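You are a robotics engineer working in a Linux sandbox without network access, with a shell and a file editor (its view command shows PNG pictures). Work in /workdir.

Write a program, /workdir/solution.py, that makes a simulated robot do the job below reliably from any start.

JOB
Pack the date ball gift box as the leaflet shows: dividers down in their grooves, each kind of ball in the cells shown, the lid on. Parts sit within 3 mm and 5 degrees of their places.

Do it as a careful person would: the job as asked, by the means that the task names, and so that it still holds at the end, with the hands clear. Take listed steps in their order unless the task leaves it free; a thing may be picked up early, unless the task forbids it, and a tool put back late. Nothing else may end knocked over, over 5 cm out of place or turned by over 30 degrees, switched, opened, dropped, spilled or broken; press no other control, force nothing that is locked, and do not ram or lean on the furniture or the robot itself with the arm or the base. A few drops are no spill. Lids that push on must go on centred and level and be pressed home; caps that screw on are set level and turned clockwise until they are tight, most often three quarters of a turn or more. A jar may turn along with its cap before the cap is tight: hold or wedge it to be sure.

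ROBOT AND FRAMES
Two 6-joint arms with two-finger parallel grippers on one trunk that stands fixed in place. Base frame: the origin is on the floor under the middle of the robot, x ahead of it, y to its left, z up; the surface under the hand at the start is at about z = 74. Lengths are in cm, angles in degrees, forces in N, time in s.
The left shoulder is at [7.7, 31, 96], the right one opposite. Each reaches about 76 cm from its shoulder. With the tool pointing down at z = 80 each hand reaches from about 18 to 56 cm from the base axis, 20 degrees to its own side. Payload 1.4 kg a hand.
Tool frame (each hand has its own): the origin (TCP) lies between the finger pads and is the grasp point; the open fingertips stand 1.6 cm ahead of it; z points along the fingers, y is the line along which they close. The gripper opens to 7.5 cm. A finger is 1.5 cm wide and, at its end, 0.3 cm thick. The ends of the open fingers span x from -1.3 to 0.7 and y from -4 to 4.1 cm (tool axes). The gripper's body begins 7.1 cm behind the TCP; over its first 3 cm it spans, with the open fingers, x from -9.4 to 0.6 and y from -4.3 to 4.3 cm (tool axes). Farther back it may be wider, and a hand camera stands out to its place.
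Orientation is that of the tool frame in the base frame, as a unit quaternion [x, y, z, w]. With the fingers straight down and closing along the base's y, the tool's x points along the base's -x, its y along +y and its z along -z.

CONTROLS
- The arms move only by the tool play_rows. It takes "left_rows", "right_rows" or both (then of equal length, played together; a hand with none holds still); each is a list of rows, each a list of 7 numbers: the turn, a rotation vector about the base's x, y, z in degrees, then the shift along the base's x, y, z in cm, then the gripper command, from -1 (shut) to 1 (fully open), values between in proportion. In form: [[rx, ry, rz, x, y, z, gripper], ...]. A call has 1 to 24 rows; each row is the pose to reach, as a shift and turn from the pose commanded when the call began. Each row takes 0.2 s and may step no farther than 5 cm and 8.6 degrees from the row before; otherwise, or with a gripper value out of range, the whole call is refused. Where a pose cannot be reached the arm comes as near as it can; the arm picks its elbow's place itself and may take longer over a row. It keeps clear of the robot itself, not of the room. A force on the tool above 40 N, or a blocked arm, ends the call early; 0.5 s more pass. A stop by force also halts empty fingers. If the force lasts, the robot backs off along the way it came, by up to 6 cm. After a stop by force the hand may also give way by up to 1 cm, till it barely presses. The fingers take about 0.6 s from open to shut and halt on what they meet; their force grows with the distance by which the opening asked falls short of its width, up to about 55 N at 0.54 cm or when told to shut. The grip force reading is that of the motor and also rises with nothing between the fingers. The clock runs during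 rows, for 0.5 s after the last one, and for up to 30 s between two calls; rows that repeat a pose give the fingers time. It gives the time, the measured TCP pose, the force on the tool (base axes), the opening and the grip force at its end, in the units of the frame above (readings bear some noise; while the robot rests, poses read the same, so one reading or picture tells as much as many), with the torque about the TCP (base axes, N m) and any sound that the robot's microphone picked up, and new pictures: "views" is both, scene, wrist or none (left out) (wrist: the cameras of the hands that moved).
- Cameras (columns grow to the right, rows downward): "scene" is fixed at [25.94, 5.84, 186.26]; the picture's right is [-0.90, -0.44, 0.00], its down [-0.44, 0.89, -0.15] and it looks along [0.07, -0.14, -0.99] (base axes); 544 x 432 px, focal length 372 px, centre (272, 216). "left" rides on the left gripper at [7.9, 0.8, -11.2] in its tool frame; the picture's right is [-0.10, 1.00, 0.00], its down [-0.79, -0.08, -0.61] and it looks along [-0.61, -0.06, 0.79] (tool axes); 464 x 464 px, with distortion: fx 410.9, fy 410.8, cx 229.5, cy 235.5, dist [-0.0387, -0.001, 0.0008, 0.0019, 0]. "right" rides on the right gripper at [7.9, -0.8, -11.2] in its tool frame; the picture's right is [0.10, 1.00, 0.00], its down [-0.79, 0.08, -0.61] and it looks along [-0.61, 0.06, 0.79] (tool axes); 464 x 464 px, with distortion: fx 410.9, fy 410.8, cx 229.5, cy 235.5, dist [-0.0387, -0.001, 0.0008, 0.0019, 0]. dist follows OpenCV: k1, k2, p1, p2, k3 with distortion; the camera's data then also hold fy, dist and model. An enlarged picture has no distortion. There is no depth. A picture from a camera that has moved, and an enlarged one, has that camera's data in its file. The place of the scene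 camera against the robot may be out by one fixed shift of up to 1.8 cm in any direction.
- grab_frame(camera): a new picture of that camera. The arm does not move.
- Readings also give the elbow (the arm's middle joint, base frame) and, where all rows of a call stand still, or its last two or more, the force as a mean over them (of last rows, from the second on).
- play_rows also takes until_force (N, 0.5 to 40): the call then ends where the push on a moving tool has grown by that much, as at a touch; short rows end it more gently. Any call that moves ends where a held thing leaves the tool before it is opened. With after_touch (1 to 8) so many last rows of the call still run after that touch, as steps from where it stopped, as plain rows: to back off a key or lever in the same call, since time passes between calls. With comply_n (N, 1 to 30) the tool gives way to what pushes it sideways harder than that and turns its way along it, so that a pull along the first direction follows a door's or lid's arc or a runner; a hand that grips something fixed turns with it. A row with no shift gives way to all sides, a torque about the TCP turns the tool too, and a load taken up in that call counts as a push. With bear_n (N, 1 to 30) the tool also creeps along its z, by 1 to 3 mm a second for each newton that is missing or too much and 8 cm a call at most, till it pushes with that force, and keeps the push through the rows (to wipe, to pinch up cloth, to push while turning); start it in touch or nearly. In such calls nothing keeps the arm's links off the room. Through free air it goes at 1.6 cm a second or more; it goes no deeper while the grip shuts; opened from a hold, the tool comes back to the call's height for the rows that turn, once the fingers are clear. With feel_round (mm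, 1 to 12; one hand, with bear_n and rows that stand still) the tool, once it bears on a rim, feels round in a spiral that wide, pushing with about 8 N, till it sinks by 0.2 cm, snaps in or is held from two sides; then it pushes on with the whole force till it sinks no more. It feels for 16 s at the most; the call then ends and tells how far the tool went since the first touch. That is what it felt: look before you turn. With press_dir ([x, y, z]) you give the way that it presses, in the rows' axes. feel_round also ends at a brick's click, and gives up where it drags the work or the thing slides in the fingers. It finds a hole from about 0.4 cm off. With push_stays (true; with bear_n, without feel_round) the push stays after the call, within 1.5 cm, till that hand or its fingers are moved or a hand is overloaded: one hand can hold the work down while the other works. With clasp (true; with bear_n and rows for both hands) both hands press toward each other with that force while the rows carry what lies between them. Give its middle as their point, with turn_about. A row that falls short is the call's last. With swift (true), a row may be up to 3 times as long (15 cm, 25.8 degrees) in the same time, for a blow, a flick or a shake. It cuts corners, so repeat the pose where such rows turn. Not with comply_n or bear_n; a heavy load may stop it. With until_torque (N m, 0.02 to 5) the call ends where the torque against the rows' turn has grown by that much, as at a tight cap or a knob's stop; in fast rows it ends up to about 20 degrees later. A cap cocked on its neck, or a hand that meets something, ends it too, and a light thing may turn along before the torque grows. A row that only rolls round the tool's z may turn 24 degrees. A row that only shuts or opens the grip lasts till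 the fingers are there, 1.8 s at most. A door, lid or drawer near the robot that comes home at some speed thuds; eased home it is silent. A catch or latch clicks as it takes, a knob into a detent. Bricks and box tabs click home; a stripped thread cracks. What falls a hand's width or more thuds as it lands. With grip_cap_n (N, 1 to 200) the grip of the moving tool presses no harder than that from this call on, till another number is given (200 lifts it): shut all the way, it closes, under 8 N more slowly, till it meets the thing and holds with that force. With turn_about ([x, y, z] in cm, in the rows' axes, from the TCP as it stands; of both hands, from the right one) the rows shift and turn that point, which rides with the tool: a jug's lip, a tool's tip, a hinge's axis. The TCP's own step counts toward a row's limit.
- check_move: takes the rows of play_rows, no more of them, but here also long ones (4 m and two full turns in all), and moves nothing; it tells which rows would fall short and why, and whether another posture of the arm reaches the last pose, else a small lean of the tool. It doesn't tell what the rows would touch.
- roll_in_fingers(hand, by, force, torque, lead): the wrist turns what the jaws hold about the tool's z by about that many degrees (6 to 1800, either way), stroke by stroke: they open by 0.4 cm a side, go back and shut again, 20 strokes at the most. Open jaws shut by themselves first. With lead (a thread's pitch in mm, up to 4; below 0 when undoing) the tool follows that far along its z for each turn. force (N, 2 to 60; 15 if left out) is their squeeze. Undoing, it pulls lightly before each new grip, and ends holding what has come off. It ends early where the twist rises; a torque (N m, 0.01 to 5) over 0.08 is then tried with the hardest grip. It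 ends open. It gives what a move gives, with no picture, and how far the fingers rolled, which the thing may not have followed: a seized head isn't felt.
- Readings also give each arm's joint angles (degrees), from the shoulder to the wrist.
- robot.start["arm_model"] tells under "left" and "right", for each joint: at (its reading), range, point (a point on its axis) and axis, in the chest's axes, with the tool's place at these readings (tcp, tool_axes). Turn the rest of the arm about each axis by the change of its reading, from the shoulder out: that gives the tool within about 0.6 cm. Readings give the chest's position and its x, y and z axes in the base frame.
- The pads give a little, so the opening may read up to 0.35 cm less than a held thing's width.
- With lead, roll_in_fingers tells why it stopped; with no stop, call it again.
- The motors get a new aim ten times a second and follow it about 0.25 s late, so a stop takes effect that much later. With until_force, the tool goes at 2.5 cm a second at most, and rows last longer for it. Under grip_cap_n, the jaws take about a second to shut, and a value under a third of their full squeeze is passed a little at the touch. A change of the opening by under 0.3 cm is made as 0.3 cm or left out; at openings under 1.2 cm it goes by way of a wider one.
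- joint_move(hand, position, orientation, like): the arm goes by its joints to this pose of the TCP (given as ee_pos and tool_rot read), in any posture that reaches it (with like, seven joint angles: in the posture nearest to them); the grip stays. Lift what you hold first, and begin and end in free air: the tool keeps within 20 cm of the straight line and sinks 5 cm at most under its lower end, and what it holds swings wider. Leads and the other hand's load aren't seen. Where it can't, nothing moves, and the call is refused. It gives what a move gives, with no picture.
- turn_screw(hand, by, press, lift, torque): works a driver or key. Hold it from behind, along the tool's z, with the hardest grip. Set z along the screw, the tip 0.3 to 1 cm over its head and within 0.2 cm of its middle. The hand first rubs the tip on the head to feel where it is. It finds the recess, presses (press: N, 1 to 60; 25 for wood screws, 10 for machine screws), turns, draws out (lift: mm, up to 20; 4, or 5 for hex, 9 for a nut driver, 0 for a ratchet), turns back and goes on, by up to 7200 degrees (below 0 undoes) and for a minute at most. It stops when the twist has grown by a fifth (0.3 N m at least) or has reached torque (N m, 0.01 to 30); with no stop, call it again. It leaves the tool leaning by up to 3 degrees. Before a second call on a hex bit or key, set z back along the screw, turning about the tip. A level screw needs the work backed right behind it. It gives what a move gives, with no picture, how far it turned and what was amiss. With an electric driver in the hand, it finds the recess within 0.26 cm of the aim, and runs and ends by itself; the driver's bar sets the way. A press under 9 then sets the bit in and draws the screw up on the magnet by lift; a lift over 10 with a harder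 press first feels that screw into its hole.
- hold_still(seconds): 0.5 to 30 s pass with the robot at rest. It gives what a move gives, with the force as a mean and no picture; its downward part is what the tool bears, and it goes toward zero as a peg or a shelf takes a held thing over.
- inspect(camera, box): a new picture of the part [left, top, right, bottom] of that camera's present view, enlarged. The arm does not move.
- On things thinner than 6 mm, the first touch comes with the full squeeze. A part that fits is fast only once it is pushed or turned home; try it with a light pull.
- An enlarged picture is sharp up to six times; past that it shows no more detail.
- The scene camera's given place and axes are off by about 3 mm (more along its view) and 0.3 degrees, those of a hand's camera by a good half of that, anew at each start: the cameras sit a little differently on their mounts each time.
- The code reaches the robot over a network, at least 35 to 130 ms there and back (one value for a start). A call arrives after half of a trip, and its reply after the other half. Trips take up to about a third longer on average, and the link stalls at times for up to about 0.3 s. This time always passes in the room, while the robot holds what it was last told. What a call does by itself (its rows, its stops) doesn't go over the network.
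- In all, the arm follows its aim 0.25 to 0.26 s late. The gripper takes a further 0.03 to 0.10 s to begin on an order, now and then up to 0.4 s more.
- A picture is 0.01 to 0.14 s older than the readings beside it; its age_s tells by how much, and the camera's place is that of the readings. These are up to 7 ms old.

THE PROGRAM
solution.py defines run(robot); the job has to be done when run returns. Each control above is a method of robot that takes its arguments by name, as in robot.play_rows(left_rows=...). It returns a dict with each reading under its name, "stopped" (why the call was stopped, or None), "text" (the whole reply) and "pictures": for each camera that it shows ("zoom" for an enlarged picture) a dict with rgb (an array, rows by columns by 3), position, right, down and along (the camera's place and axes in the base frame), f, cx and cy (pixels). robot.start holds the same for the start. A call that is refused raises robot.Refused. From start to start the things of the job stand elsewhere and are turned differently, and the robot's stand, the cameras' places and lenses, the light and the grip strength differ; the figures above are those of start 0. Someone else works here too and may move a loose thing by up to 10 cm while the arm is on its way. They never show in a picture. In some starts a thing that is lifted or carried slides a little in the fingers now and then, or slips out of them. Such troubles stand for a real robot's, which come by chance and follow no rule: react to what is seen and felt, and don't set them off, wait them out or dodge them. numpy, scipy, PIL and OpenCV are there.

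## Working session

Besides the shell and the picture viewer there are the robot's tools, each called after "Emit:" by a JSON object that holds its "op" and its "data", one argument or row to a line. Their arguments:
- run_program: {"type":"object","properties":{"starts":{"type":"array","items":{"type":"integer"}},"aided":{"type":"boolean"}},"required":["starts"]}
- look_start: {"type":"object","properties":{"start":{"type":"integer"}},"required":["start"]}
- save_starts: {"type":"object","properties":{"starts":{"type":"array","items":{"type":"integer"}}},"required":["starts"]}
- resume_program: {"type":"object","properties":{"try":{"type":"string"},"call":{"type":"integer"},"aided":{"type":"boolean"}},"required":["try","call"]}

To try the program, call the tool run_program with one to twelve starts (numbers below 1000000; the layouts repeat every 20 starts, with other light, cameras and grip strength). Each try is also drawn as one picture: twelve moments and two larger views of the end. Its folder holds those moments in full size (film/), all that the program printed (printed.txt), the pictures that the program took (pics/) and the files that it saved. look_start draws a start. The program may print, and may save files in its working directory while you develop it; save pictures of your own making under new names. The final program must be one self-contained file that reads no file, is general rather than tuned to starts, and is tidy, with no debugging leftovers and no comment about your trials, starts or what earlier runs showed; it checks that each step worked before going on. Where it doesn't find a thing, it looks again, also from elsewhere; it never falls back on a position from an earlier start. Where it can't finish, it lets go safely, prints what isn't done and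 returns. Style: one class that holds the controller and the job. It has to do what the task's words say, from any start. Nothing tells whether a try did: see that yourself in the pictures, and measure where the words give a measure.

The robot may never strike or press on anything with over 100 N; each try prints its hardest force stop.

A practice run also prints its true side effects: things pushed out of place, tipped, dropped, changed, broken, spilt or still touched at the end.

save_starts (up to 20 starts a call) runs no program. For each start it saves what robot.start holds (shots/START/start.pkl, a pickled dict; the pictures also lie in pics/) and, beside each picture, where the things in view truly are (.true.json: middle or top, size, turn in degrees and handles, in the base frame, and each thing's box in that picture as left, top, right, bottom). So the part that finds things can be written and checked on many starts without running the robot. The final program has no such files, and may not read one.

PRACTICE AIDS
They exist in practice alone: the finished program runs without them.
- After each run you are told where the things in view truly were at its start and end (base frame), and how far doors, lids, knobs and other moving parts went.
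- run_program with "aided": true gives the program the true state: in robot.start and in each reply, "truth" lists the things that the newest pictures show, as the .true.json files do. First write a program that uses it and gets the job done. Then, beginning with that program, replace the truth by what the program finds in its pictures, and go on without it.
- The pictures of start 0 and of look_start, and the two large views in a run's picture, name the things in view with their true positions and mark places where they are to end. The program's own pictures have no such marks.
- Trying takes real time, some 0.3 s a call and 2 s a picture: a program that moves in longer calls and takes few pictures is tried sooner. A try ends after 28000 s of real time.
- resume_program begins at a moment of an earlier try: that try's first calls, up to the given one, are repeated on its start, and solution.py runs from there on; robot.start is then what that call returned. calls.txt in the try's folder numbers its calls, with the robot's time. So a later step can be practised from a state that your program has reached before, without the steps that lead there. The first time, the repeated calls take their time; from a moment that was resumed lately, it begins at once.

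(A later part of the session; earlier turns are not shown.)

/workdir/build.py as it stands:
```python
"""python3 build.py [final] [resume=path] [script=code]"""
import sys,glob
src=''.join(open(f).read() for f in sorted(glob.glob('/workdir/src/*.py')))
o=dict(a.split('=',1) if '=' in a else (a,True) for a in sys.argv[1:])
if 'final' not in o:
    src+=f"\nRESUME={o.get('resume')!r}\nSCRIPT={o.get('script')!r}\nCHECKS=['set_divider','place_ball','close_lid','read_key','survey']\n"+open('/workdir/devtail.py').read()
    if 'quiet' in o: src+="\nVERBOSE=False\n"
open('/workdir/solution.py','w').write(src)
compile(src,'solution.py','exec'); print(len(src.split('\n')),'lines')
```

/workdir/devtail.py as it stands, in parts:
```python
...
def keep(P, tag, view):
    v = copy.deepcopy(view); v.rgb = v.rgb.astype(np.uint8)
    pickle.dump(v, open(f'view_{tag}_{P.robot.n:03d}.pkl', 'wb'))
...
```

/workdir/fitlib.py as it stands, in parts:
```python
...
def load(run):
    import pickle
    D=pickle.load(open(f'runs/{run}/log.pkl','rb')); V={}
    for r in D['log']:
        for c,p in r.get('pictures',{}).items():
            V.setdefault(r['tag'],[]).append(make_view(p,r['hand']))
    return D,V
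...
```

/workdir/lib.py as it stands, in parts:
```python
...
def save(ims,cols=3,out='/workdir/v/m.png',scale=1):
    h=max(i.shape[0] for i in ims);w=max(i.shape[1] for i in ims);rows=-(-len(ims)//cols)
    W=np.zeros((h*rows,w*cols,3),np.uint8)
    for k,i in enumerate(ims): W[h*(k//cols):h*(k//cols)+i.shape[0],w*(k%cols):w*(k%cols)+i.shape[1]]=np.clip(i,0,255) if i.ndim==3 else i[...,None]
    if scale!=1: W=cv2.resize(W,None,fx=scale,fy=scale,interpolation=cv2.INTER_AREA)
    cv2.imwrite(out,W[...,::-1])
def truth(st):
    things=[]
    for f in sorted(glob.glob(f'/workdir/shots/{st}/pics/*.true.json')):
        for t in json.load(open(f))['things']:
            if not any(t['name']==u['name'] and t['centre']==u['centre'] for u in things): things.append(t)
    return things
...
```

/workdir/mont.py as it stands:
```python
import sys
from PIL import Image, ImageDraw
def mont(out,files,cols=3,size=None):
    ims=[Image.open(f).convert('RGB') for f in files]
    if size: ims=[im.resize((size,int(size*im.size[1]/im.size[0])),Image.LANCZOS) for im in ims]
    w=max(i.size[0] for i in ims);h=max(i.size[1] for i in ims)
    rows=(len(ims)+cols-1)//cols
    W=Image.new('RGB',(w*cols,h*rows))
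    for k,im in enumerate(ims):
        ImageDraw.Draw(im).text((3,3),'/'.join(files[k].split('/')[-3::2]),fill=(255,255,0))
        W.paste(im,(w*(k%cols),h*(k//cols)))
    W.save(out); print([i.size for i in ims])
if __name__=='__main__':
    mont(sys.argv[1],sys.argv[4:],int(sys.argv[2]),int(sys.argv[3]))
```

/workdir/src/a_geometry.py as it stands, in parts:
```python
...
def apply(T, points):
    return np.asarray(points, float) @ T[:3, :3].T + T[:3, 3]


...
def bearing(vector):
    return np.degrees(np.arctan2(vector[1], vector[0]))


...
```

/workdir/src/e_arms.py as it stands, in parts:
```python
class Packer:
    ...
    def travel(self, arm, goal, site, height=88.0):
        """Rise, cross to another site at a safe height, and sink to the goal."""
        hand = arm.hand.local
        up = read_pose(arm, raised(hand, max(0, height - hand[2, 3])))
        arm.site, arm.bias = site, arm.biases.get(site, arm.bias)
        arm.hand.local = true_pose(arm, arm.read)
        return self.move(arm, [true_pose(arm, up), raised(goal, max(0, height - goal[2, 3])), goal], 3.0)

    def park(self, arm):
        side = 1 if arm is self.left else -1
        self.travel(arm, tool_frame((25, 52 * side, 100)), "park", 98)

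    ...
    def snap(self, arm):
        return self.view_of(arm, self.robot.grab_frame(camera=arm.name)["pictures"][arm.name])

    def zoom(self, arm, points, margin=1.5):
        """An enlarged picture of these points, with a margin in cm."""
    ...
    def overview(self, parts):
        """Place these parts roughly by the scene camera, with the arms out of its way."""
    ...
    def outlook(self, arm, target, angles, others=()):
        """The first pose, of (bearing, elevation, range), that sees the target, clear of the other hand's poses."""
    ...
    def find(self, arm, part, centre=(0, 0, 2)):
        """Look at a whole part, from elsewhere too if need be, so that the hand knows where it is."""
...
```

```bash
cd /workdir && ls runs/020_start6/pics | head -5; python3 mont.py v/m.png 2 544 $(ls runs/020_start6/pics/*scene.png | head -1) $(ls runs/020_start11/pics/*scene.png | head -1) shots/3/pics/000_scene.png shots/16/pics/000_scene.png
```

```text
000_left.json
000_left.png
000_right.json
000_right.png
000_scene.json
[(544, 432), (544, 432), (544, 432), (544, 432)]
```

View /workdir/v/m.png

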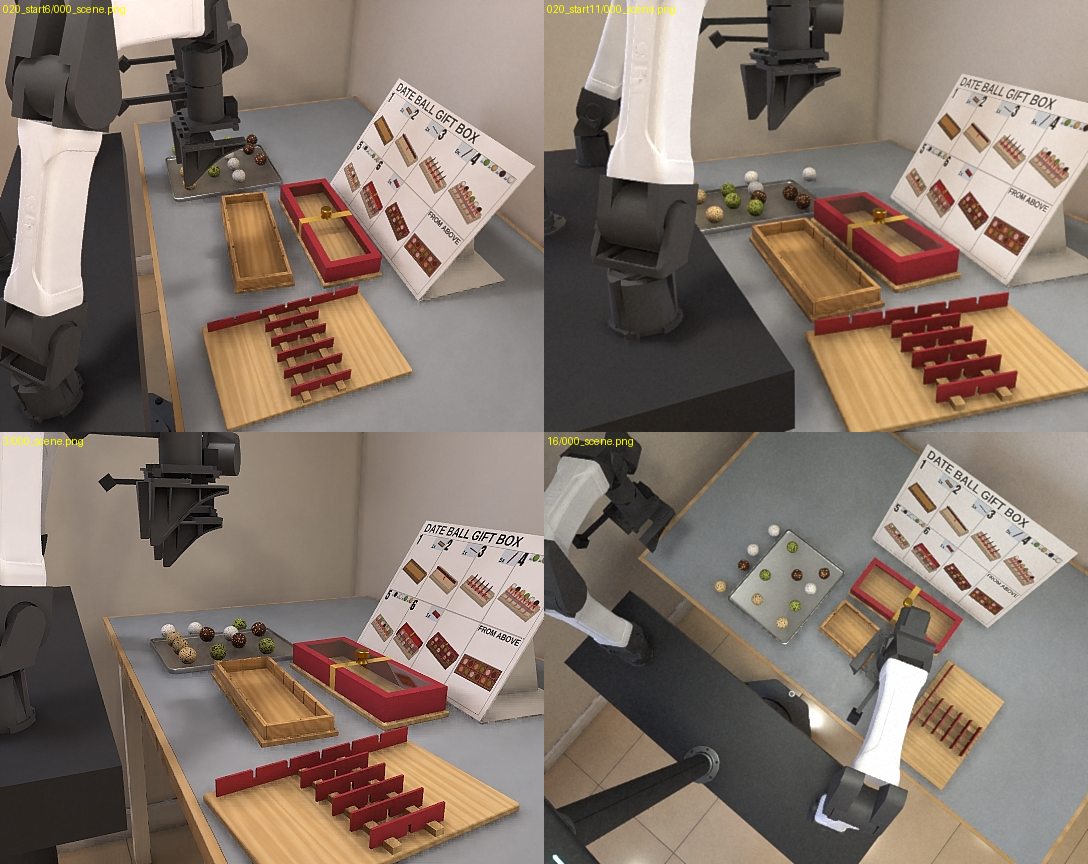

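```bash
cd /workdir && cat > /tmp/s2.txt <<'E'
P.overview([P.lid, P.rack, P.box])
P.find(P.left, P.box)
for (x,y) in ((32,20),(48,20),(48,40),(32,40)):
    b=bearing(np.array([x,y,0])-P.left.base)
    P.travel(P.left, P.outlook(P.left, np.array([x,y,76.]), [(s*b,e,d) for e,d in ((65,38),(58,38),(50,40)) for s in (0,0.5,1)]), 'tray'); keep(P,'tray',P.snap(P.left))
P.park(P.left)
P.find(P.right, P.lid, (0,0,4))
t=apply(P.lid.local,(14,-12,9))
P.travel(P.right, P.outlook(P.right, t, [(0,30,38),(10,30,40),(0,25,45)]), 'leaflet', 95); keep(P,'leaflet',P.snap(P.right))
keep(P,'leafzoom',P.zoom(P.right,np.array([t]),11))
pickle.dump((P.box.local,P.lid.local),open('poses.pkl','wb'))
E
python3 build.py quiet script="$(cat /tmp/s2.txt)"
```

```text
1080 lines
```

Emit:
{"op": "run_program", "data": {
  "starts": [0,2,4,5,7,9,10,13,15,19],
  "aided": true
}}

```text
start 0: the program ran to its end; ended at 41 s after 20 calls; force stops 0; side effects: none; picture: runs/021_start0/film.png
truly, at the start (base frame, cm): wooden gift box middle [42.3, -14.3, 75.5], turned -84.0 degrees; long divider middle [42.2, -37.5, 76.3], turned -4.0 degrees; short divider middle [42.0, -40.6, 76.3], turned -4.0 degrees; short divider middle [41.7, -43.7, 76.3], turned -4.0 degrees; short divider middle [41.5, -46.8, 76.3], turned -4.0 degrees; short divider middle [41.3, -49.9, 76.3], turned -4.0 degrees; short divider middle [41.0, -53.0, 76.3], turned -4.0 degrees; coconut ball middle [54.0, 23.8, 76.0], turned -134.0 degrees; plain date ball middle [57.1, 18.1, 76.0], turned 174.0 degrees; sesame ball middle [35.6, 21.6, 76.0], turned -72.0 degrees; pistachio ball middle [42.1, 21.1, 76.0], turned -6.0 degrees; coconut ball middle [54.9, 29.7, 75.6], turned 33.0 degrees;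 plain date ball middle [40.9, 29.7, 75.6], turned 136.0 degrees; sesame ball middle [35.6, 15.4, 76.0], turned 110.0 degrees; pistachio ball middle [42.3, 15.7, 76.0], turned -67.0 degrees; coconut ball middle [42.5, 10.2, 76.0], turned -76.0 degrees
truly, at the end (base frame, cm): wooden gift box middle [42.3, -14.3, 75.5], turned -84.0 degrees; long divider middle [42.2, -37.5, 76.3], turned -4.0 degrees; short divider middle [42.0, -40.6, 76.3], turned -4.0 degrees; short divider middle [41.7, -43.7, 76.3], turned -4.0 degrees; short divider middle [41.5, -46.8, 76.3], turned -4.0 degrees; short divider middle [41.3, -49.9, 76.3], turned -4.0 degrees; coconut ball middle [54.0, 23.8, 76.0], turned -134.0 degrees; plain date ball middle [57.1, 18.1, 76.0], turned 174.0 degrees; sesame ball middle [35.6, 21.6, 76.0], turned -72.0 degrees; pistachio ball middle [42.1, 21.1, 76.0], turned -6.0 degrees; coconut ball middle [54.9, 29.7, 75.6], turned 33.0 degrees; plain date ball middle [40.9, 29.7, 75.6], turned 136.0 degrees; sesame ball middle [35.6, 15.4, 76.0], turned 110.0 degrees; pistachio ball middle [42.3, 15.7, 76.0], turned -67.0 degrees; coconut ball middle [42.5, 10.2, 76.0], turned -76.0 degrees; plain date ball middle [57.2, 11.6, 76.0], turned -7.0 degrees
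cpu 3 calls 20

start 2: the program ran to its end; ended at 41 s after 21 calls; force stops 0; side effects: none; picture: runs/021_start2/film.png
truly, at the start (base frame, cm): wooden gift box middle [38.0, 0.7, 75.5], turned -94.0 degrees; long divider middle [43.4, -20.3, 76.3], turned -5.0 degrees; short divider middle [43.2, -23.4, 76.3], turned -5.0 degrees; short divider middle [42.9, -26.4, 76.3], turned -5.0 degrees; short divider middle [42.6, -29.5, 76.3], turned -5.0 degrees; short divider middle [42.4, -32.6, 76.3], turned -5.0 degrees; short divider middle [42.1, -35.7, 76.3], turned -5.0 degrees; coconut ball middle [50.5, 31.6, 76.0], turned 30.0 degrees; plain date ball middle [44.1, 44.8, 75.6], turned -95.0 degrees; sesame ball middle [35.6, 44.9, 75.6], turned 163.0 degrees; pistachio ball middle [36.9, 38.8, 76.0], turned -106.0 degrees; coconut ball middle [48.4, 37.2, 76.0], turned 90.0 degrees; plain date ball middle [28.7, 38.2, 76.0], turned 142.0 degrees; sesame ball middle [30.6, 30.4, 76.0], turned 110.0 degrees; pistachio ball middle [37.3, 30.7, 76.0], turned -67.0 degrees; coconut ball middle [43.3, 24.4, 76.0], turned -8.0 degrees
truly, at the end (base frame, cm): wooden gift box middle [38.0, 0.7, 75.5], turned -94.0 degrees; long divider middle [43.4, -20.3, 76.3], turned -5.0 degrees; short divider middle [42.6, -29.5, 76.3], turned -5.0 degrees; short divider middle [42.4, -32.6, 76.3], turned -5.0 degrees; short divider middle [42.1, -35.7, 76.3], turned -5.0 degrees; coconut ball middle [50.5, 31.6, 76.0], turned 30.0 degrees; plain date ball middle [44.1, 44.8, 75.6], turned -95.0 degrees; sesame ball middle [35.6, 44.9, 75.6], turned 163.0 degrees; pistachio ball middle [36.9, 38.8, 76.0], turned -106.0 degrees; coconut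 ball middle [48.4, 37.2, 76.0], turned 90.0 degrees; plain date ball middle [28.7, 38.2, 76.0], turned 142.0 degrees; sesame ball middle [30.6, 30.4, 76.0], turned 110.0 degrees; pistachio ball middle [37.3, 30.7, 76.0], turned -67.0 degrees; coconut ball middle [43.3, 24.4, 76.0], turned -8.0 degrees; plain date ball middle [52.2, 24.9, 76.0], turned 170.0 degrees; sesame ball middle [30.6, 24.3, 76.0], turned 91.0 degrees
cpu 3 calls 21

start 4: the program ran to its end; ended at 42 s after 21 calls; force stops 0; side effects: none; picture: runs/021_start4/film.png
truly, at the start (base frame, cm): wooden gift box middle [41.4, -9.7, 75.5], turned -87.0 degrees; long divider middle [42.7, -30.7, 76.3], turned -4.0 degrees; short divider middle [42.5, -33.8, 76.3], turned -4.0 degrees; short divider middle [42.3, -36.9, 76.3], turned -4.0 degrees; short divider middle [42.1, -39.9, 76.3], turned -4.0 degrees; short divider middle [41.9, -43.0, 76.3], turned -4.0 degrees; short divider middle [41.7, -46.1, 76.3], turned -4.0 degrees; coconut ball middle [50.7, 28.2, 76.0], turned -124.0 degrees; plain date ball middle [57.2, 28.0, 76.0], turned -46.0 degrees; sesame ball middle [40.7, 20.6, 76.0], turned -128.0 degrees; pistachio ball middle [56.6, 34.5, 75.6], turned -108.0 degrees; coconut ball middle [48.4, 20.6, 76.0], turned -127.0 degrees; plain date ball middle [56.5, 19.2, 76.0], turned 1.0 degrees; sesame ball middle [40.9, 33.1, 75.7], turned -126.0 degrees; pistachio ball middle [33.3, 34.5, 75.6], turned 10.0 degrees; coconut ball middle [48.3, 14.4, 76.0], turned -8.0 degrees
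truly, at the end (base frame, cm): wooden gift box middle [41.4, -9.7, 75.5], turned -87.0 degrees; long divider middle [42.7, -30.7, 76.3], turned -4.0 degrees; short divider middle [42.5, -33.8, 76.3], turned -4.0 degrees; short divider middle [42.3, -36.9, 76.3], turned -4.0 degrees; short divider middle [42.1, -39.9, 76.3], turned -4.0 degrees; short divider middle [41.9, -43.0, 76.3], turned -4.0 degrees; short divider middle [41.7, -46.1, 76.3], turned -4.0 degrees; coconut ball middle [50.7, 28.2, 76.0], turned -124.0 degrees; plain date ball middle [57.2, 28.0, 76.0], turned -46.0 degrees; sesame ball middle [40.7, 20.6, 76.0], turned -128.0 degrees; pistachio ball middle [56.6, 34.5, 75.6], turned -108.0 degrees; coconut ball middle [48.4, 20.6, 76.0], turned -127.0 degrees; plain date ball middle [56.5, 19.2, 76.0], turned 1.0 degrees; sesame ball middle [40.9, 33.1, 75.7], turned -126.0 degrees; pistachio ball middle [33.3, 34.5, 75.6], turned 10.0 degrees; coconut ball middle [48.3, 14.4, 76.0], turned -8.0 degrees
cpu 3 calls 21

start 5: the program ran to its end; ended at 42 s after 20 calls; force stops 0; side effects: none; picture: runs/021_start5/film.png
truly, at the start (base frame, cm): wooden gift box middle [39.7, -4.9, 75.5], turned -90.0 degrees; long divider middle [42.1, -26.6, 76.3], turned -5.0 degrees; short divider middle [41.9, -29.7, 76.3], turned -5.0 degrees; short divider middle [41.6, -32.8, 76.3], turned -5.0 degrees; short divider middle [41.4, -35.9, 76.3], turned -5.0 degrees; short divider middle [41.1, -39.0, 76.3], turned -5.0 degrees; short divider middle [40.9, -42.0, 76.3], turned -5.0 degrees; coconut ball middle [41.7, 30.0, 76.0], turned 62.0 degrees; plain date ball middle [48.6, 31.7, 76.0], turned 48.0 degrees;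 sesame ball middle [34.2, 31.0, 76.0], turned 29.0 degrees; pistachio ball middle [52.1, 39.0, 75.6], turned 62.0 degrees; coconut ball middle [42.1, 38.1, 75.6], turned 83.0 degrees; plain date ball middle [48.9, 25.2, 76.0], turned 87.0 degrees; sesame ball middle [30.6, 25.4, 76.0], turned 110.0 degrees; pistachio ball middle [33.1, 39.1, 75.6], turned 152.0 degrees; coconut ball middle [43.3, 23.4, 76.0], turned 150.0 degrees
truly, at the end (base frame, cm): wooden gift box middle [39.7, -4.9, 75.5], turned -90.0 degrees; long divider middle [42.1, -26.6, 76.3], turned -5.0 degrees; short divider middle [41.9, -29.7, 76.3], turned -5.0 degrees; short divider middle [41.6, -32.8, 76.3], turned -5.0 degrees; short divider middle [41.4, -35.9, 76.3], turned -5.0 degrees; short divider middle [41.1, -39.0, 76.3], turned -5.0 degrees; short divider middle [40.9, -42.0, 76.3], turned -5.0 degrees; coconut ball middle [41.7, 30.0, 76.0], turned 62.0 degrees; plain date ball middle [48.6, 31.7, 76.0], turned 48.0 degrees; sesame ball middle [34.2, 31.0, 76.0], turned 29.0 degrees; pistachio ball middle [52.1, 39.0, 75.6], turned 62.0 degrees; coconut ball middle [42.1, 38.1, 75.6], turned 83.0 degrees; plain date ball middle [48.9, 25.2, 76.0], turned 87.0 degrees; sesame ball middle [30.6, 25.4, 76.0], turned 110.0 degrees; pistachio ball middle [33.1, 39.1, 75.6], turned 152.0 degrees; coconut ball middle [43.3, 23.4, 76.0], turned 150.0 degrees
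cpu 3 calls 20

start 7: the program ran to its end; ended at 41 s after 21 calls; force stops 0; side effects: none; picture: runs/021_start7/film.png
truly, at the start (base frame, cm): wooden gift box middle [37.7, 1.3, 75.5], turned -86.0 degrees; long divider middle [42.3, -22.6, 76.3], turned 10.0 degrees; short divider middle [42.8, -25.6, 76.3], turned 10.0 degrees; short divider middle [43.4, -28.7, 76.3], turned 10.0 degrees; short divider middle [43.9, -31.7, 76.3], turned 10.0 degrees; short divider middle [44.4, -34.8, 76.3], turned 10.0 degrees; short divider middle [45.0, -37.8, 76.3], turned 10.0 degrees; coconut ball middle [52.2, 44.9, 75.6], turned 164.0 degrees; plain date ball middle [52.0, 36.6, 76.0], turned -164.0 degrees; sesame ball middle [30.6, 36.6, 76.0], turned -72.0 degrees; pistachio ball middle [28.6, 44.3, 75.6], turned 144.0 degrees; coconut ball middle [37.4, 35.2, 76.0], turned 139.0 degrees; plain date ball middle [48.9, 30.2, 76.0], turned 88.0 degrees; pistachio ball middle [30.9, 29.5, 76.0], turned -156.0 degrees; coconut ball middle [43.3, 24.4, 76.0], turned -8.0 degrees; plain date ball middle [49.3, 24.2, 76.0], turned -83.0 degrees
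truly, at the end (base frame, cm): wooden gift box middle [37.7, 1.3, 75.5], turned -86.0 degrees; long divider middle [42.3, -22.6, 76.3], turned 10.0 degrees; short divider middle [42.8, -25.6, 76.3], turned 10.0 degrees; short divider middle [43.4, -28.7, 76.3], turned 10.0 degrees; short divider middle [43.9, -31.7, 76.3], turned 10.0 degrees; short divider middle [44.4, -34.8, 76.3], turned 10.0 degrees; short divider middle [45.0, -37.8, 76.3], turned 10.0 degrees; coconut ball middle [52.2, 44.9, 75.6], turned 164.0 degrees; plain date ball middle [52.0, 36.6, 76.0], turned -164.0 degrees; sesame ball middle [30.6, 36.6, 76.0], turned -72.0 degrees; pistachio ball middle [28.6, 44.3, 75.6], turned 144.0 degrees; coconut ball middle [37.4, 35.2, 76.0], turned 139.0 degrees; plain date ball middle [48.9, 30.2, 76.0], turned 88.0 degrees; sesame ball middle [38.1, 43.1, 75.6], turned -72.0 degrees; pistachio ball middle [30.9, 29.5, 76.0], turned -156.0 degrees; coconut ball middle [43.3, 24.4, 76.0], turned -8.0 degrees
cpu 3 calls 21

start 9: the program ran to its end; ended at 43 s after 20 calls; force stops 0; side effects: none; picture: runs/021_start9/film.png
truly, at the start (base frame, cm): wooden gift box middle [34.0, -9.5, 75.5], turned -99.0 degrees; long divider middle [33.9, -32.5, 76.3], turned -7.0 degrees; short divider middle [33.5, -35.6, 76.3], turned -7.0 degrees; short divider middle [33.1, -38.7, 76.3], turned -7.0 degrees; short divider middle [32.8, -41.7, 76.3], turned -7.0 degrees; short divider middle [32.4, -44.8, 76.3], turned -7.0 degrees; short divider middle [32.1, -47.9, 76.3], turned -7.0 degrees; coconut ball middle [35.7, 34.4, 75.6], turned -103.0 degrees; plain date ball middle [46.8, 28.1, 76.0], turned -19.0 degrees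; sesame ball middle [23.8, 29.8, 76.0], turned 19.0 degrees; pistachio ball middle [29.5, 26.7, 76.0], turned 139.0 degrees; coconut ball middle [36.1, 27.0, 76.0], turned 102.0 degrees; plain date ball middle [43.9, 20.2, 76.0], turned 87.0 degrees; sesame ball middle [25.6, 20.4, 76.0], turned 110.0 degrees; pistachio ball middle [32.3, 20.7, 76.0], turned -67.0 degrees; coconut ball middle [38.4, 20.2, 76.0], turned 12.0 degrees
truly, at the end (base frame, cm): wooden gift box middle [34.0, -9.5, 75.5], turned -99.0 degrees; short divider middle [33.1, -38.7, 76.3], turned -7.0 degrees; short divider middle [32.8, -41.7, 76.3], turned -7.0 degrees; short divider middle [32.4, -44.8, 76.3], turned -7.0 degrees; short divider middle [32.1, -47.9, 76.3], turned -7.0 degrees; coconut ball middle [35.7, 34.4, 75.6], turned -103.0 degrees; plain date ball middle [46.8, 28.1, 76.0], turned -19.0 degrees; sesame ball middle [23.8, 29.8, 76.0], turned 19.0 degrees; pistachio ball middle [29.5, 26.7, 76.0], turned 139.0 degrees; coconut ball middle [36.1, 27.0, 76.0], turned 102.0 degrees; plain date ball middle [43.9, 20.2, 76.0], turned 87.0 degrees; sesame ball middle [25.6, 20.4, 76.0], turned 110.0 degrees; pistachio ball middle [32.3, 20.7, 76.0], turned -67.0 degrees; coconut ball middle [38.4, 20.2, 76.0], turned 12.0 degrees; plain date ball middle [39.3, 14.9, 76.0], turned -15.0 degrees; sesame ball middle [25.6, 14.3, 76.0], turned 91.0 degrees
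cpu 3 calls 20

start 10: the program ran to its end; ended at 44 s after 20 calls; force stops 0; side effects: none; picture: runs/021_start10/film.png
truly, at the start (base frame, cm): wooden gift box middle [32.2, -11.1, 75.5], turned -85.0 degrees; long divider middle [35.0, -30.7, 76.3], turned 4.0 degrees; short divider middle [35.2, -33.8, 76.3], turned 4.0 degrees; short divider middle [35.4, -36.9, 76.3], turned 4.0 degrees; short divider middle [35.6, -40.0, 76.3], turned 4.0 degrees; short divider middle [35.7, -43.1, 76.3], turned 4.0 degrees; short divider middle [35.9, -46.2, 76.3], turned 4.0 degrees; coconut ball middle [38.2, 26.3, 76.0], turned 96.0 degrees; plain date ball middle [23.6, 25.5, 76.0], turned 2.0 degrees; sesame ball middle [28.8, 27.1, 76.0], turned 101.0 degrees; pistachio ball middle [30.1, 33.1, 75.7], turned -120.0 degrees; coconut ball middle [43.8, 34.8, 75.6], turned -95.0 degrees; plain date ball middle [43.9, 20.2, 76.0], turned 87.0 degrees; sesame ball middle [25.6, 20.4, 76.0], turned 110.0 degrees; pistachio ball middle [32.3, 20.7, 76.0], turned -67.0 degrees; coconut ball middle [38.5, 20.9, 76.0], turned 1.0 degrees
truly, at the end (base frame, cm): wooden gift box middle [32.2, -11.1, 75.5], turned -85.0 degrees; long divider middle [35.0, -30.7, 76.3], turned 4.0 degrees; short divider middle [35.2, -33.8, 76.3], turned 4.0 degrees; short divider middle [35.4, -36.9, 76.3], turned 4.0 degrees; short divider middle [35.6, -40.0, 76.3], turned 4.0 degrees; short divider middle [35.7, -43.1, 76.3], turned 4.0 degrees; short divider middle [35.9, -46.2, 76.3], turned 4.0 degrees; coconut ball middle [38.2, 26.3, 76.0], turned 96.0 degrees; plain date ball middle [23.6, 25.5, 76.0], turned 2.0 degrees; sesame ball middle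 [28.8, 27.1, 76.0], turned 101.0 degrees; pistachio ball middle [30.1, 33.1, 75.7], turned -120.0 degrees; coconut ball middle [43.8, 34.8, 75.6], turned -95.0 degrees; plain date ball middle [43.9, 20.2, 76.0], turned 87.0 degrees; sesame ball middle [25.6, 20.4, 76.0], turned 110.0 degrees; pistachio ball middle [32.3, 20.7, 76.0], turned -67.0 degrees; coconut ball middle [38.5, 20.9, 76.0], turned 1.0 degrees
cpu 3 calls 20

start 13: the program ran to its end; ended at 42 s after 21 calls; force stops 0; side effects: none; picture: runs/021_start13/film.png
truly, at the start (base frame, cm): wooden gift box middle [42.1, -1.3, 75.5], turned -90.0 degrees; long divider middle [44.8, -21.2, 76.3], turned 4.0 degrees; short divider middle [45.0, -24.3, 76.3], turned 4.0 degrees; short divider middle [45.2, -27.4, 76.3], turned 4.0 degrees; short divider middle [45.4, -30.5, 76.3], turned 4.0 degrees; short divider middle [45.5, -33.6, 76.3], turned 4.0 degrees; short divider middle [45.7, -36.7, 76.3], turned 4.0 degrees; coconut ball middle [51.2, 35.6, 76.0], turned 100.0 degrees; plain date ball middle [57.0, 36.5, 76.0], turned 84.0 degrees; sesame ball middle [39.4, 44.9, 75.6], turned -13.0 degrees; pistachio ball middle [42.1, 36.1, 76.0], turned -6.0 degrees; coconut ball middle [44.9, 43.6, 75.6], turned -76.0 degrees; plain date ball middle [53.0, 43.1, 75.7], turned -18.0 degrees; sesame ball middle [34.5, 28.1, 76.0], turned 38.0 degrees; pistachio ball middle [43.7, 31.1, 76.0], turned 8.0 degrees; coconut ball middle [48.3, 24.4, 76.0], turned -8.0 degrees
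truly, at the end (base frame, cm): wooden gift box middle [42.1, -1.3, 75.5], turned -90.0 degrees; short divider middle [45.2, -27.4, 76.3], turned 4.0 degrees; short divider middle [45.4, -30.5, 76.3], turned 4.0 degrees; short divider middle [45.5, -33.6, 76.3], turned 4.0 degrees; short divider middle [45.7, -36.7, 76.3], turned 4.0 degrees; coconut ball middle [51.2, 35.6, 76.0], turned 100.0 degrees; plain date ball middle [57.0, 36.5, 76.0], turned 84.0 degrees; sesame ball middle [39.4, 44.9, 75.6], turned -13.0 degrees; pistachio ball middle [42.1, 36.1, 76.0], turned -6.0 degrees; coconut ball middle [44.9, 43.6, 75.6], turned -76.0 degrees; plain date ball middle [53.0, 43.1, 75.7], turned -18.0 degrees; sesame ball middle [34.5, 28.1, 76.0], turned 38.0 degrees; pistachio ball middle [43.7, 31.1, 76.0], turned 8.0 degrees; coconut ball middle [48.3, 24.4, 76.0], turned -8.0 degrees; plain date ball middle [54.3, 24.2, 76.0], turned -83.0 degrees; sesame ball middle [34.7, 38.8, 76.0], turned -73.0 degrees
cpu 3 calls 21

start 15: the program ran to its end; ended at 40 s after 15 calls; force stops 0; side effects: none; picture: runs/021_start15/film.png
truly, at the start (base frame, cm): wooden gift box middle [34.6, -10.8, 75.5], turned -90.0 degrees; long divider middle [34.5, -32.7, 76.3], turned -10.0 degrees; short divider middle [34.0, -35.7, 76.3], turned -10.0 degrees; short divider middle [33.5, -38.8, 76.3], turned -10.0 degrees; short divider middle [32.9, -41.9, 76.3], turned -10.0 degrees; short divider middle [32.4, -44.9, 76.3], turned -10.0 degrees; short divider middle [31.9, -48.0, 76.3], turned -10.0 degrees; coconut ball middle [31.8, 27.7, 76.0], turned -58.0 degrees; plain date ball middle [38.7, 28.5, 76.0], turned 163.0 degrees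; sesame ball middle [23.5, 26.5, 76.0], turned -130.0 degrees; pistachio ball middle [31.0, 34.7, 75.6], turned 148.0 degrees; coconut ball middle [38.2, 22.3, 76.0], turned -5.0 degrees; plain date ball middle [43.9, 20.2, 76.0], turned 88.0 degrees; sesame ball middle [25.6, 20.4, 76.0], turned 110.0 degrees; pistachio ball middle [32.3, 20.7, 76.0], turned -67.0 degrees; coconut ball middle [38.3, 14.4, 76.0], turned -8.0 degrees
truly, at the end (base frame, cm): wooden gift box middle [34.6, -10.8, 75.5], turned -90.0 degrees; long divider middle [34.5, -32.7, 76.3], turned -10.0 degrees; short divider middle [34.0, -35.7, 76.3], turned -10.0 degrees; short divider middle [33.5, -38.8, 76.3], turned -10.0 degrees; short divider middle [32.9, -41.9, 76.3], turned -10.0 degrees; short divider middle [32.4, -44.9, 76.3], turned -10.0 degrees; short divider middle [31.9, -48.0, 76.3], turned -10.0 degrees; coconut ball middle [31.8, 27.7, 76.0], turned -58.0 degrees; plain date ball middle [38.7, 28.5, 76.0], turned 163.0 degrees; pistachio ball middle [31.0, 34.7, 75.6], turned 148.0 degrees; coconut ball middle [38.2, 22.3, 76.0], turned -5.0 degrees; plain date ball middle [43.9, 20.2, 76.0], turned 88.0 degrees; plain date ball middle [44.3, 14.2, 76.0], turned -83.0 degrees; window lid middle [51.1, -10.1, 78.1], turned -88.0 degrees; lid board middle [51.1, -10.1, 74.5], turned -88.0 degrees; leaflet middle [71.2, -5.1, 87.3], turned -84.0 degrees
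FAILED RuntimeError('the box was not found')
cpu 6 calls 15

start 19: the program ran to its end; ended at 42 s after 20 calls; force stops 0; side effects: none; picture: runs/021_start19/film.png
truly, at the start (base frame, cm): wooden gift box middle [31.5, 6.9, 75.5], turned -83.0 degrees; long divider middle [35.4, -16.5, 76.3], turned 0.0 degrees; short divider middle [35.4, -19.6, 76.3], turned 0.0 degrees; short divider middle [35.3, -22.7, 76.3], turned 0.0 degrees; short divider middle [35.3, -25.8, 76.3], turned 0.0 degrees; short divider middle [35.3, -28.9, 76.3], turned 0.0 degrees; short divider middle [35.3, -32.0, 76.3], turned 0.0 degrees; coconut ball middle [38.2, 41.3, 76.0], turned 96.0 degrees; plain date ball middle [47.0, 37.4, 76.0], turned 170.0 degrees; sesame ball middle [25.6, 41.6, 76.0], turned -72.0 degrees; pistachio ball middle [32.1, 49.9, 75.6], turned 68.0 degrees; coconut ball middle [43.3, 44.8, 76.0], turned -95.0 degrees; plain date ball middle [37.9, 49.8, 75.6], turned 98.0 degrees; sesame ball middle [25.6, 35.4, 76.0], turned 110.0 degrees; pistachio ball middle [32.3, 35.7, 76.0], turned -67.0 degrees; coconut ball middle [38.9, 32.4, 76.0], turned 106.0 degrees
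truly, at the end (base frame, cm): wooden gift box middle [31.5, 6.9, 75.5], turned -83.0 degrees; long divider middle [35.4, -16.5, 76.3], turned 0.0 degrees; short divider middle [35.4, -19.6, 76.3], turned 0.0 degrees; short divider middle [35.3, -22.7, 76.3], turned 0.0 degrees; short divider middle [35.3, -25.8, 76.3], turned 0.0 degrees; short divider middle [35.3, -28.9, 76.3], turned 0.0 degrees; short divider middle [35.3, -32.0, 76.3], turned 0.0 degrees; coconut ball middle [38.2, 41.3, 76.0], turned 96.0 degrees; plain date ball middle [47.0, 37.4, 76.0], turned 170.0 degrees; sesame ball middle [25.6, 41.6, 76.0], turned -72.0 degrees; pistachio ball middle [32.1, 49.9, 75.6], turned 68.0 degrees; coconut ball middle [43.3, 44.8, 76.0], turned -95.0 degrees; plain date ball middle [37.9, 49.8, 75.6], turned 98.0 degrees; sesame ball middle [25.6, 35.4, 76.0], turned 110.0 degrees; pistachio ball middle [32.3, 35.7, 76.0], turned -67.0 degrees; coconut ball middle [38.9, 32.4, 76.0], turned 106.0 degrees
cpu 3 calls 20
```

```bash
cd /workdir && cut -c1-200 runs/021_start15/dev.txt | head -40; ls runs/021_start15/pics/*.png; python3 mont.py v/m.png 3 400 $(ls runs/021_start15/pics/*.png | tail -n +4)
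```

```text
 fit001 c5 0.0s box:55/0.12 l=0.12[-1.15  0.12  2.38  0.04  0.06  0.29]
 fit002 c5 0.0s box:59/0.12 l=0.12[-0.07  1.54  2.68  0.27 -0.15 -0.37]
 fit003 c5 0.0s box:52/0.11 l=0.11[-0.56  0.22  0.81  0.22  0.26  0.38]
 fit004 c5 0.0s box:15/0.04 l=0.04[-1.03  0.93  1.1  -0.11 -0.06 -0.07]
 fit005 c5 0.0s box:16/0.05 l=0.05[-1.    1.88  1.39  0.3  -0.03 -0.54]
 fit006 c5 0.0s box:52/0.12 l=0.12[-1.46 -0.17  4.03 -0.1  -0.05  0.23]
 fit007 c7 0.0s box:85/0.18 l=0.18[-0.54  0.25  3.    0.39  0.18 -0.5 ]
 fit008 c7 0.0s box:72/0.15 l=0.15[ 0.84  1.3   3.61  0.19  0.26 -0.05]
 fit009 c7 0.0s box:55/0.11 l=0.11[ 0.34  0.54  0.61  0.4  -0.12 -0.54]
 fit010 c7 0.0s box:71/0.15 l=0.15[-1.14  1.12  4.32  0.73 -0.2  -0.42]
 fit011 c7 0.0s box:82/0.18 l=0.18[ 0.35  0.94  1.65  0.83 -0.44 -0.33]
 fit012 c7 0.0s box:13/0.04 l=0.04[-0.47  0.52  0.07  0.27  0.13  0.11]
 fit013 c13 0.0s box:30/0.07 l=0.07[-1.51  0.2  -1.08 -0.32 -0.21  0.21]
 fit014 c13 0.0s box:33/0.08 l=0.08[-1.24  0.38  0.32  0.26 -0.42 -0.23]
 fit015 c13 0.0s box:31/0.07 l=0.07[ 0.13  0.64  0.05 -0.03  0.02 -0.06]
 fit016 c13 0.0s box:33/0.10 l=0.10[-2.93  1.19  1.93 -0.25 -0.   -0.24]
 fit017 c13 0.0s box:29/0.07 l=0.07[-1.42 -0.2   0.25 -0.17 -0.18 -0.21]
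 fit018 c13 0.0s box:26/0.06 l=0.06[ 0.56 -0.07 -1.27  0.28 -0.33 -0.15]
 fit019 c15 0.0s box:25/0.06 l=0.06[ 2.02 -0.65 -1.74 -0.37  0.02  0.17]
 fit020 c15 0.0s box:19/0.05 l=0.05[ 0.28  0.19 -0.23 -0.27  0.36  0.1 ]
 fit021 c15 0.0s box:14/0.03 l=0.03[-0.21 -0.19 -0.27 -0.3   0.5   0.56]
 fit022 c15 0.0s box:24/0.06 l=0.06[ 0.62  0.98 -0.73 -0.22  0.16 -0.45]
 fit023 c15 0.0s box:18/0.05 l=0.05[-0.05 -0.59  0.06  0.    0.1   0.22]
 fit024 c15 0.0s box:19/0.05 l=0.05[ 0.44  0.17 -0.99 -0.47  0.28  0.48]
Traceback (most recent call last):
  File "solution.py", line 1071, in run
    exec(SCRIPT) if SCRIPT else P.pack()
    ~~~~^^^^^^^^
  File "<string>", line 2, in <module>
  File "solution.py", line 823, in find
    raise RuntimeError(f"the {part.name} was not found")
RuntimeError: the box was not found
runs/021_start15/pics/000_left.png
runs/021_start15/pics/000_right.png
runs/021_start15/pics/000_scene.png
runs/021_start15/pics/004_scene.png
runs/021_start15/pics/007_left.png
runs/021_start15/pics/009_left.png
runs/021_start15/pics/013_scene.png
runs/021_start15/pics/017_left.png
runs/021_start15/pics/019_left.png
[(400, 317), (400, 400), (400, 400), (400, 317), (400, 400), (400, 400)]
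```

View /workdir/v/m.png

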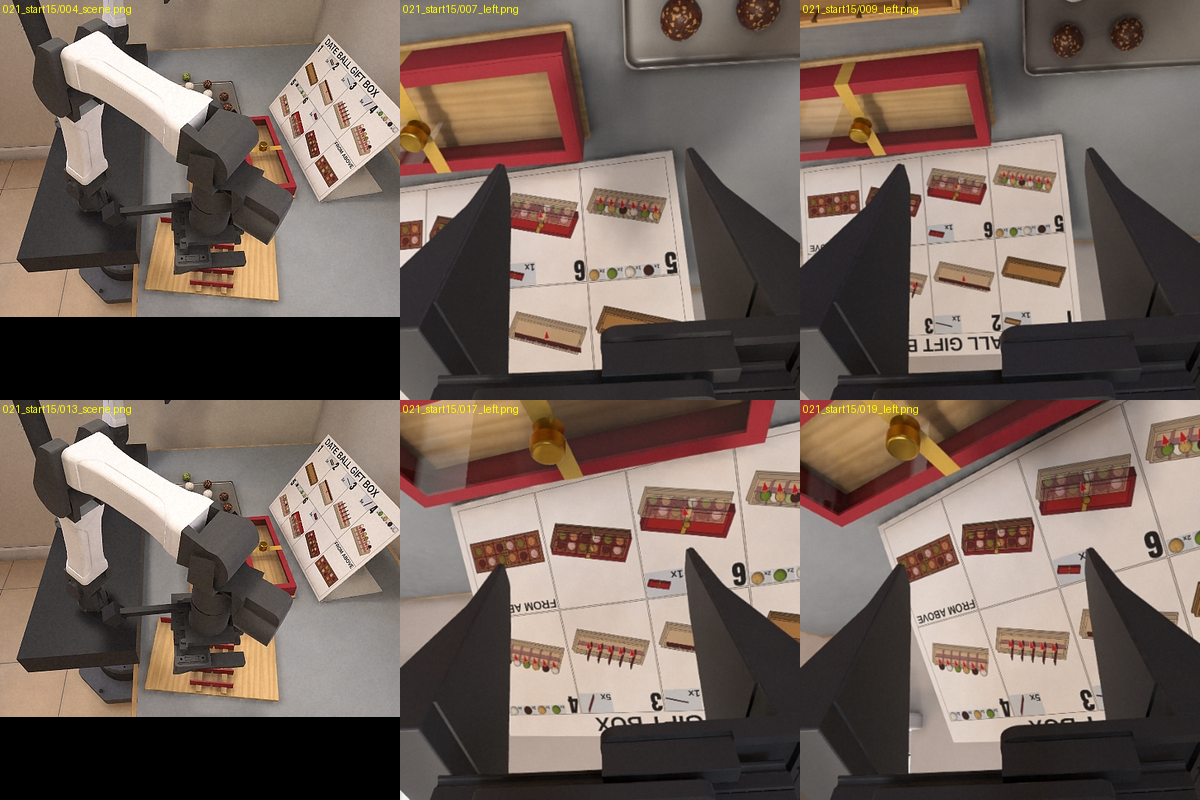

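```bash
cd /workdir && cat > an15.py <<'E'
from lib import *
ims=[]
for st in (0,7,10):
    for f in sorted(glob.glob(f'runs/021_start{st}/view_tray*')):
        ims.append(pickle.load(open(f,'rb')).rgb)
save(ims,4,scale=0.7)
ims=[]
for st in (0,2,4,5,7,9,10,13,19):
    for f in sorted(glob.glob(f'runs/021_start{st}/view_leafzoom*')):
        ims.append(pickle.load(open(f,'rb')).rgb)
save(ims,3,'v/m2.png',scale=0.8)
E
python3 an15.py
```

```text
(no output)
```

View /workdir/v/m.png

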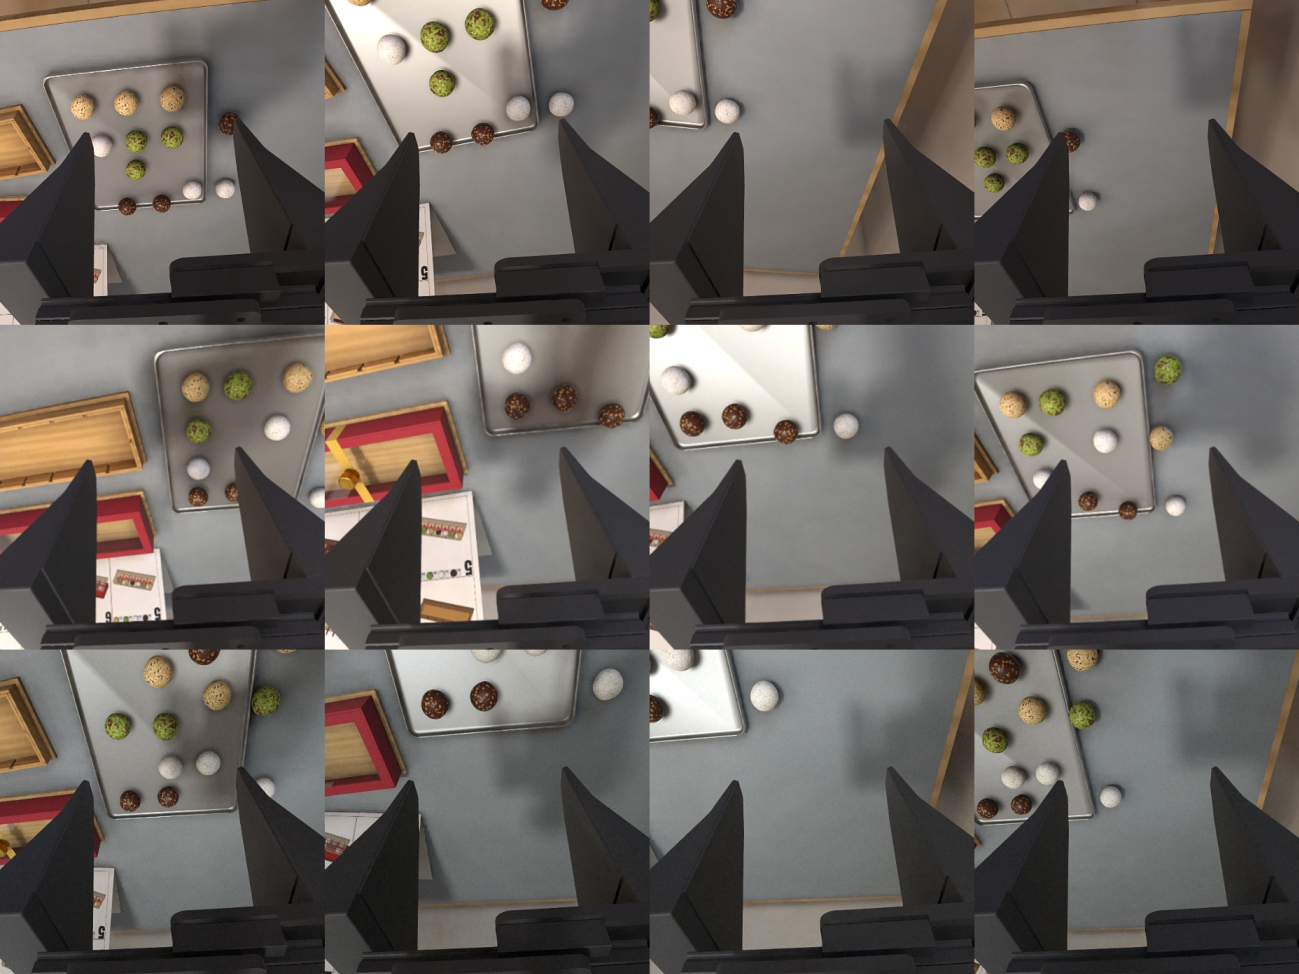

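View /workdir/v/m2.png

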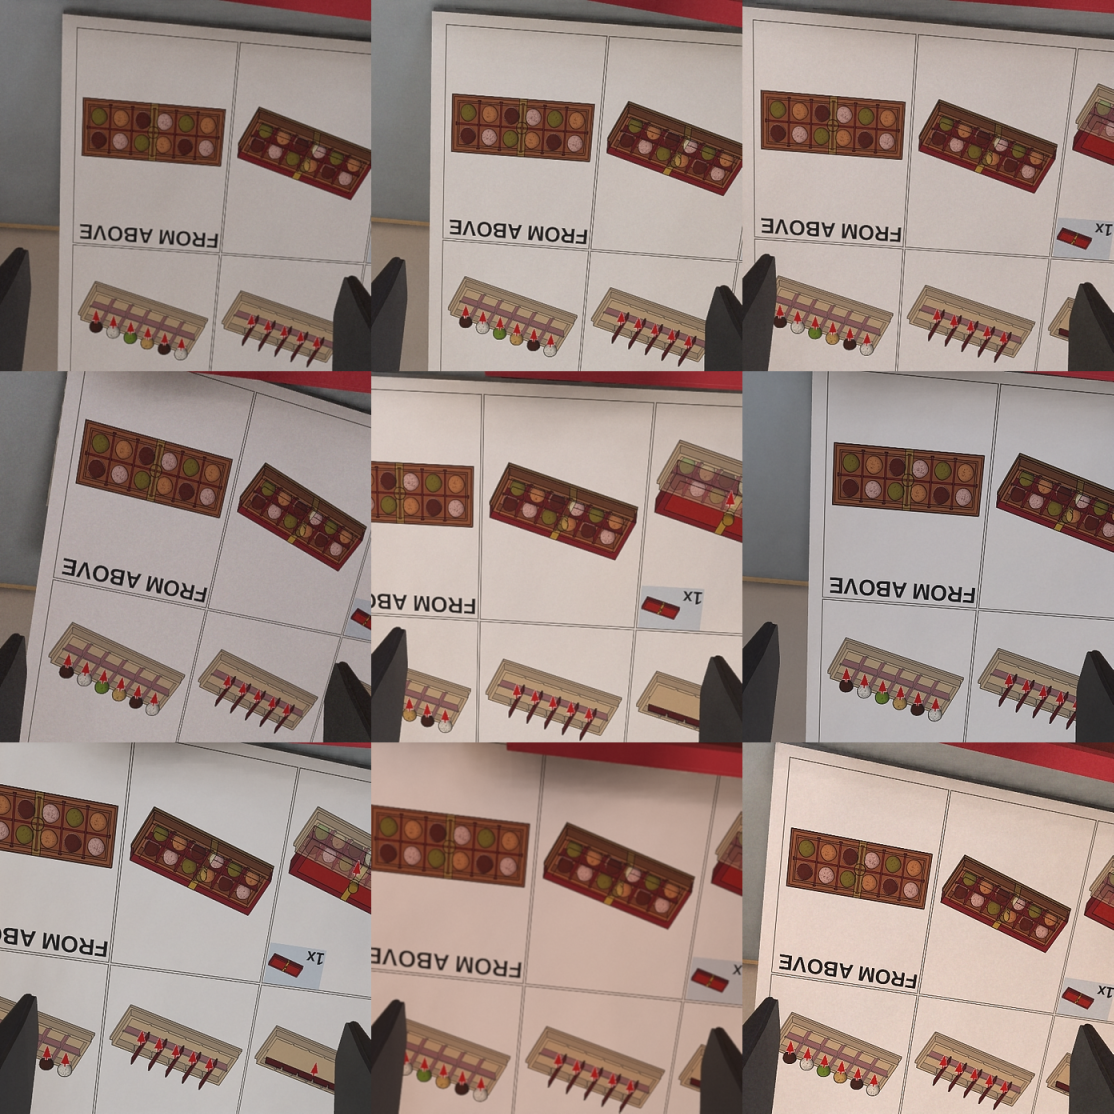

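```bash
cd /workdir && python3 - <<'E'
from lib import *
import collections
c=collections.Counter()
for st in range(20):
    for t in truth(st):
        if 'ball' in t['name']: c[(t['name'],tuple(t['size']))]+=1
print(c)
log=pickle.load(open('runs/021_start0/log.pkl','rb'))
for name,kw,r in log:
    if name=='grab_frame': print(name,kw,[ (t['name'],t.get('centre')) for t in r.get('truth',[])][:3], len(r.get('truth',[])), r.keys())
print([t for t in log[-2][2]['truth']][:1])
E
ls runs/021_start0/pics | head -30
```

```text
Counter({('coconut ball', (3.4, 3.3, 3.2)): 59, ('plain date ball', (3.4, 3.3, 3.2)): 44, ('pistachio ball', (3.4, 3.3, 3.2)): 39, ('sesame ball', (3.4, 3.3, 3.2)): 38})
grab_frame {'camera': 'scene'} [('wooden gift box', [42.3, -14.3, 75.5]), ('long divider', [42.2, -37.5, 76.3]), ('short divider', [42.0, -40.6, 76.3])] 16 dict_keys(['stopped', 'text', 'taken', 'truth'])
grab_frame {'camera': 'left'} [('wooden gift box', [42.3, -14.3, 75.5]), ('long divider', [42.2, -37.5, 76.3]), ('short divider', [42.0, -40.6, 76.3])] 16 dict_keys(['stopped', 'text', 'taken', 'truth'])
grab_frame {'camera': 'left'} [('wooden gift box', [42.3, -14.3, 75.5]), ('long divider', [42.2, -37.5, 76.3]), ('short divider', [42.0, -40.6, 76.3])] 16 dict_keys(['stopped', 'text', 'taken', 'truth'])
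grab_frame {'camera': 'left'} [('wooden gift box', [42.3, -14.3, 75.5]), ('long divider', [42.2, -37.5, 76.3]), ('short divider', [42.0, -40.6, 76.3])] 16 dict_keys(['stopped', 'text', 'taken', 'truth'])
grab_frame {'camera': 'left'} [('wooden gift box', [42.3, -14.3, 75.5]), ('long divider', [42.2, -37.5, 76.3]), ('short divider', [42.0, -40.6, 76.3])] 16 dict_keys(['stopped', 'text', 'taken', 'truth'])
grab_frame {'camera': 'left'} [('wooden gift box', [42.3, -14.3, 75.5]), ('long divider', [42.2, -37.5, 76.3]), ('short divider', [42.0, -40.6, 76.3])] 16 dict_keys(['stopped', 'text', 'taken', 'truth'])
grab_frame {'camera': 'right'} [('wooden gift box', [42.3, -14.3, 75.5]), ('long divider', [42.2, -37.5, 76.3]), ('short divider', [42.0, -40.6, 76.3])] 16 dict_keys(['stopped', 'text', 'taken', 'truth'])
grab_frame {'camera': 'right'} [('wooden gift box', [42.3, -14.3, 75.5]), ('long divider', [42.2, -37.5, 76.3]), ('short divider', [42.0, -40.6, 76.3])] 16 dict_keys(['stopped', 'text', 'taken', 'truth'])
[{'name': 'wooden gift box', 'centre': [42.3, -14.3, 75.5], 'size': [30.0, 11.6, 3.0], 'yaw': -84.0, 'tilt': 0, 'foot_top_z': [74.0, 77.0]}]
000_left.json
000_left.png
000_right.json
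000_right.png
000_scene.json
000_scene.png
004_scene.json
004_scene.png
008_left.json
008_left.png
011_left.json
011_left.png
013_left.json
013_left.png
016_left.json
016_left.png
018_left.json
018_left.png
022_right.json
022_right.png
025_right.json
025_right.png
026_zoom.json
026_zoom.png
```

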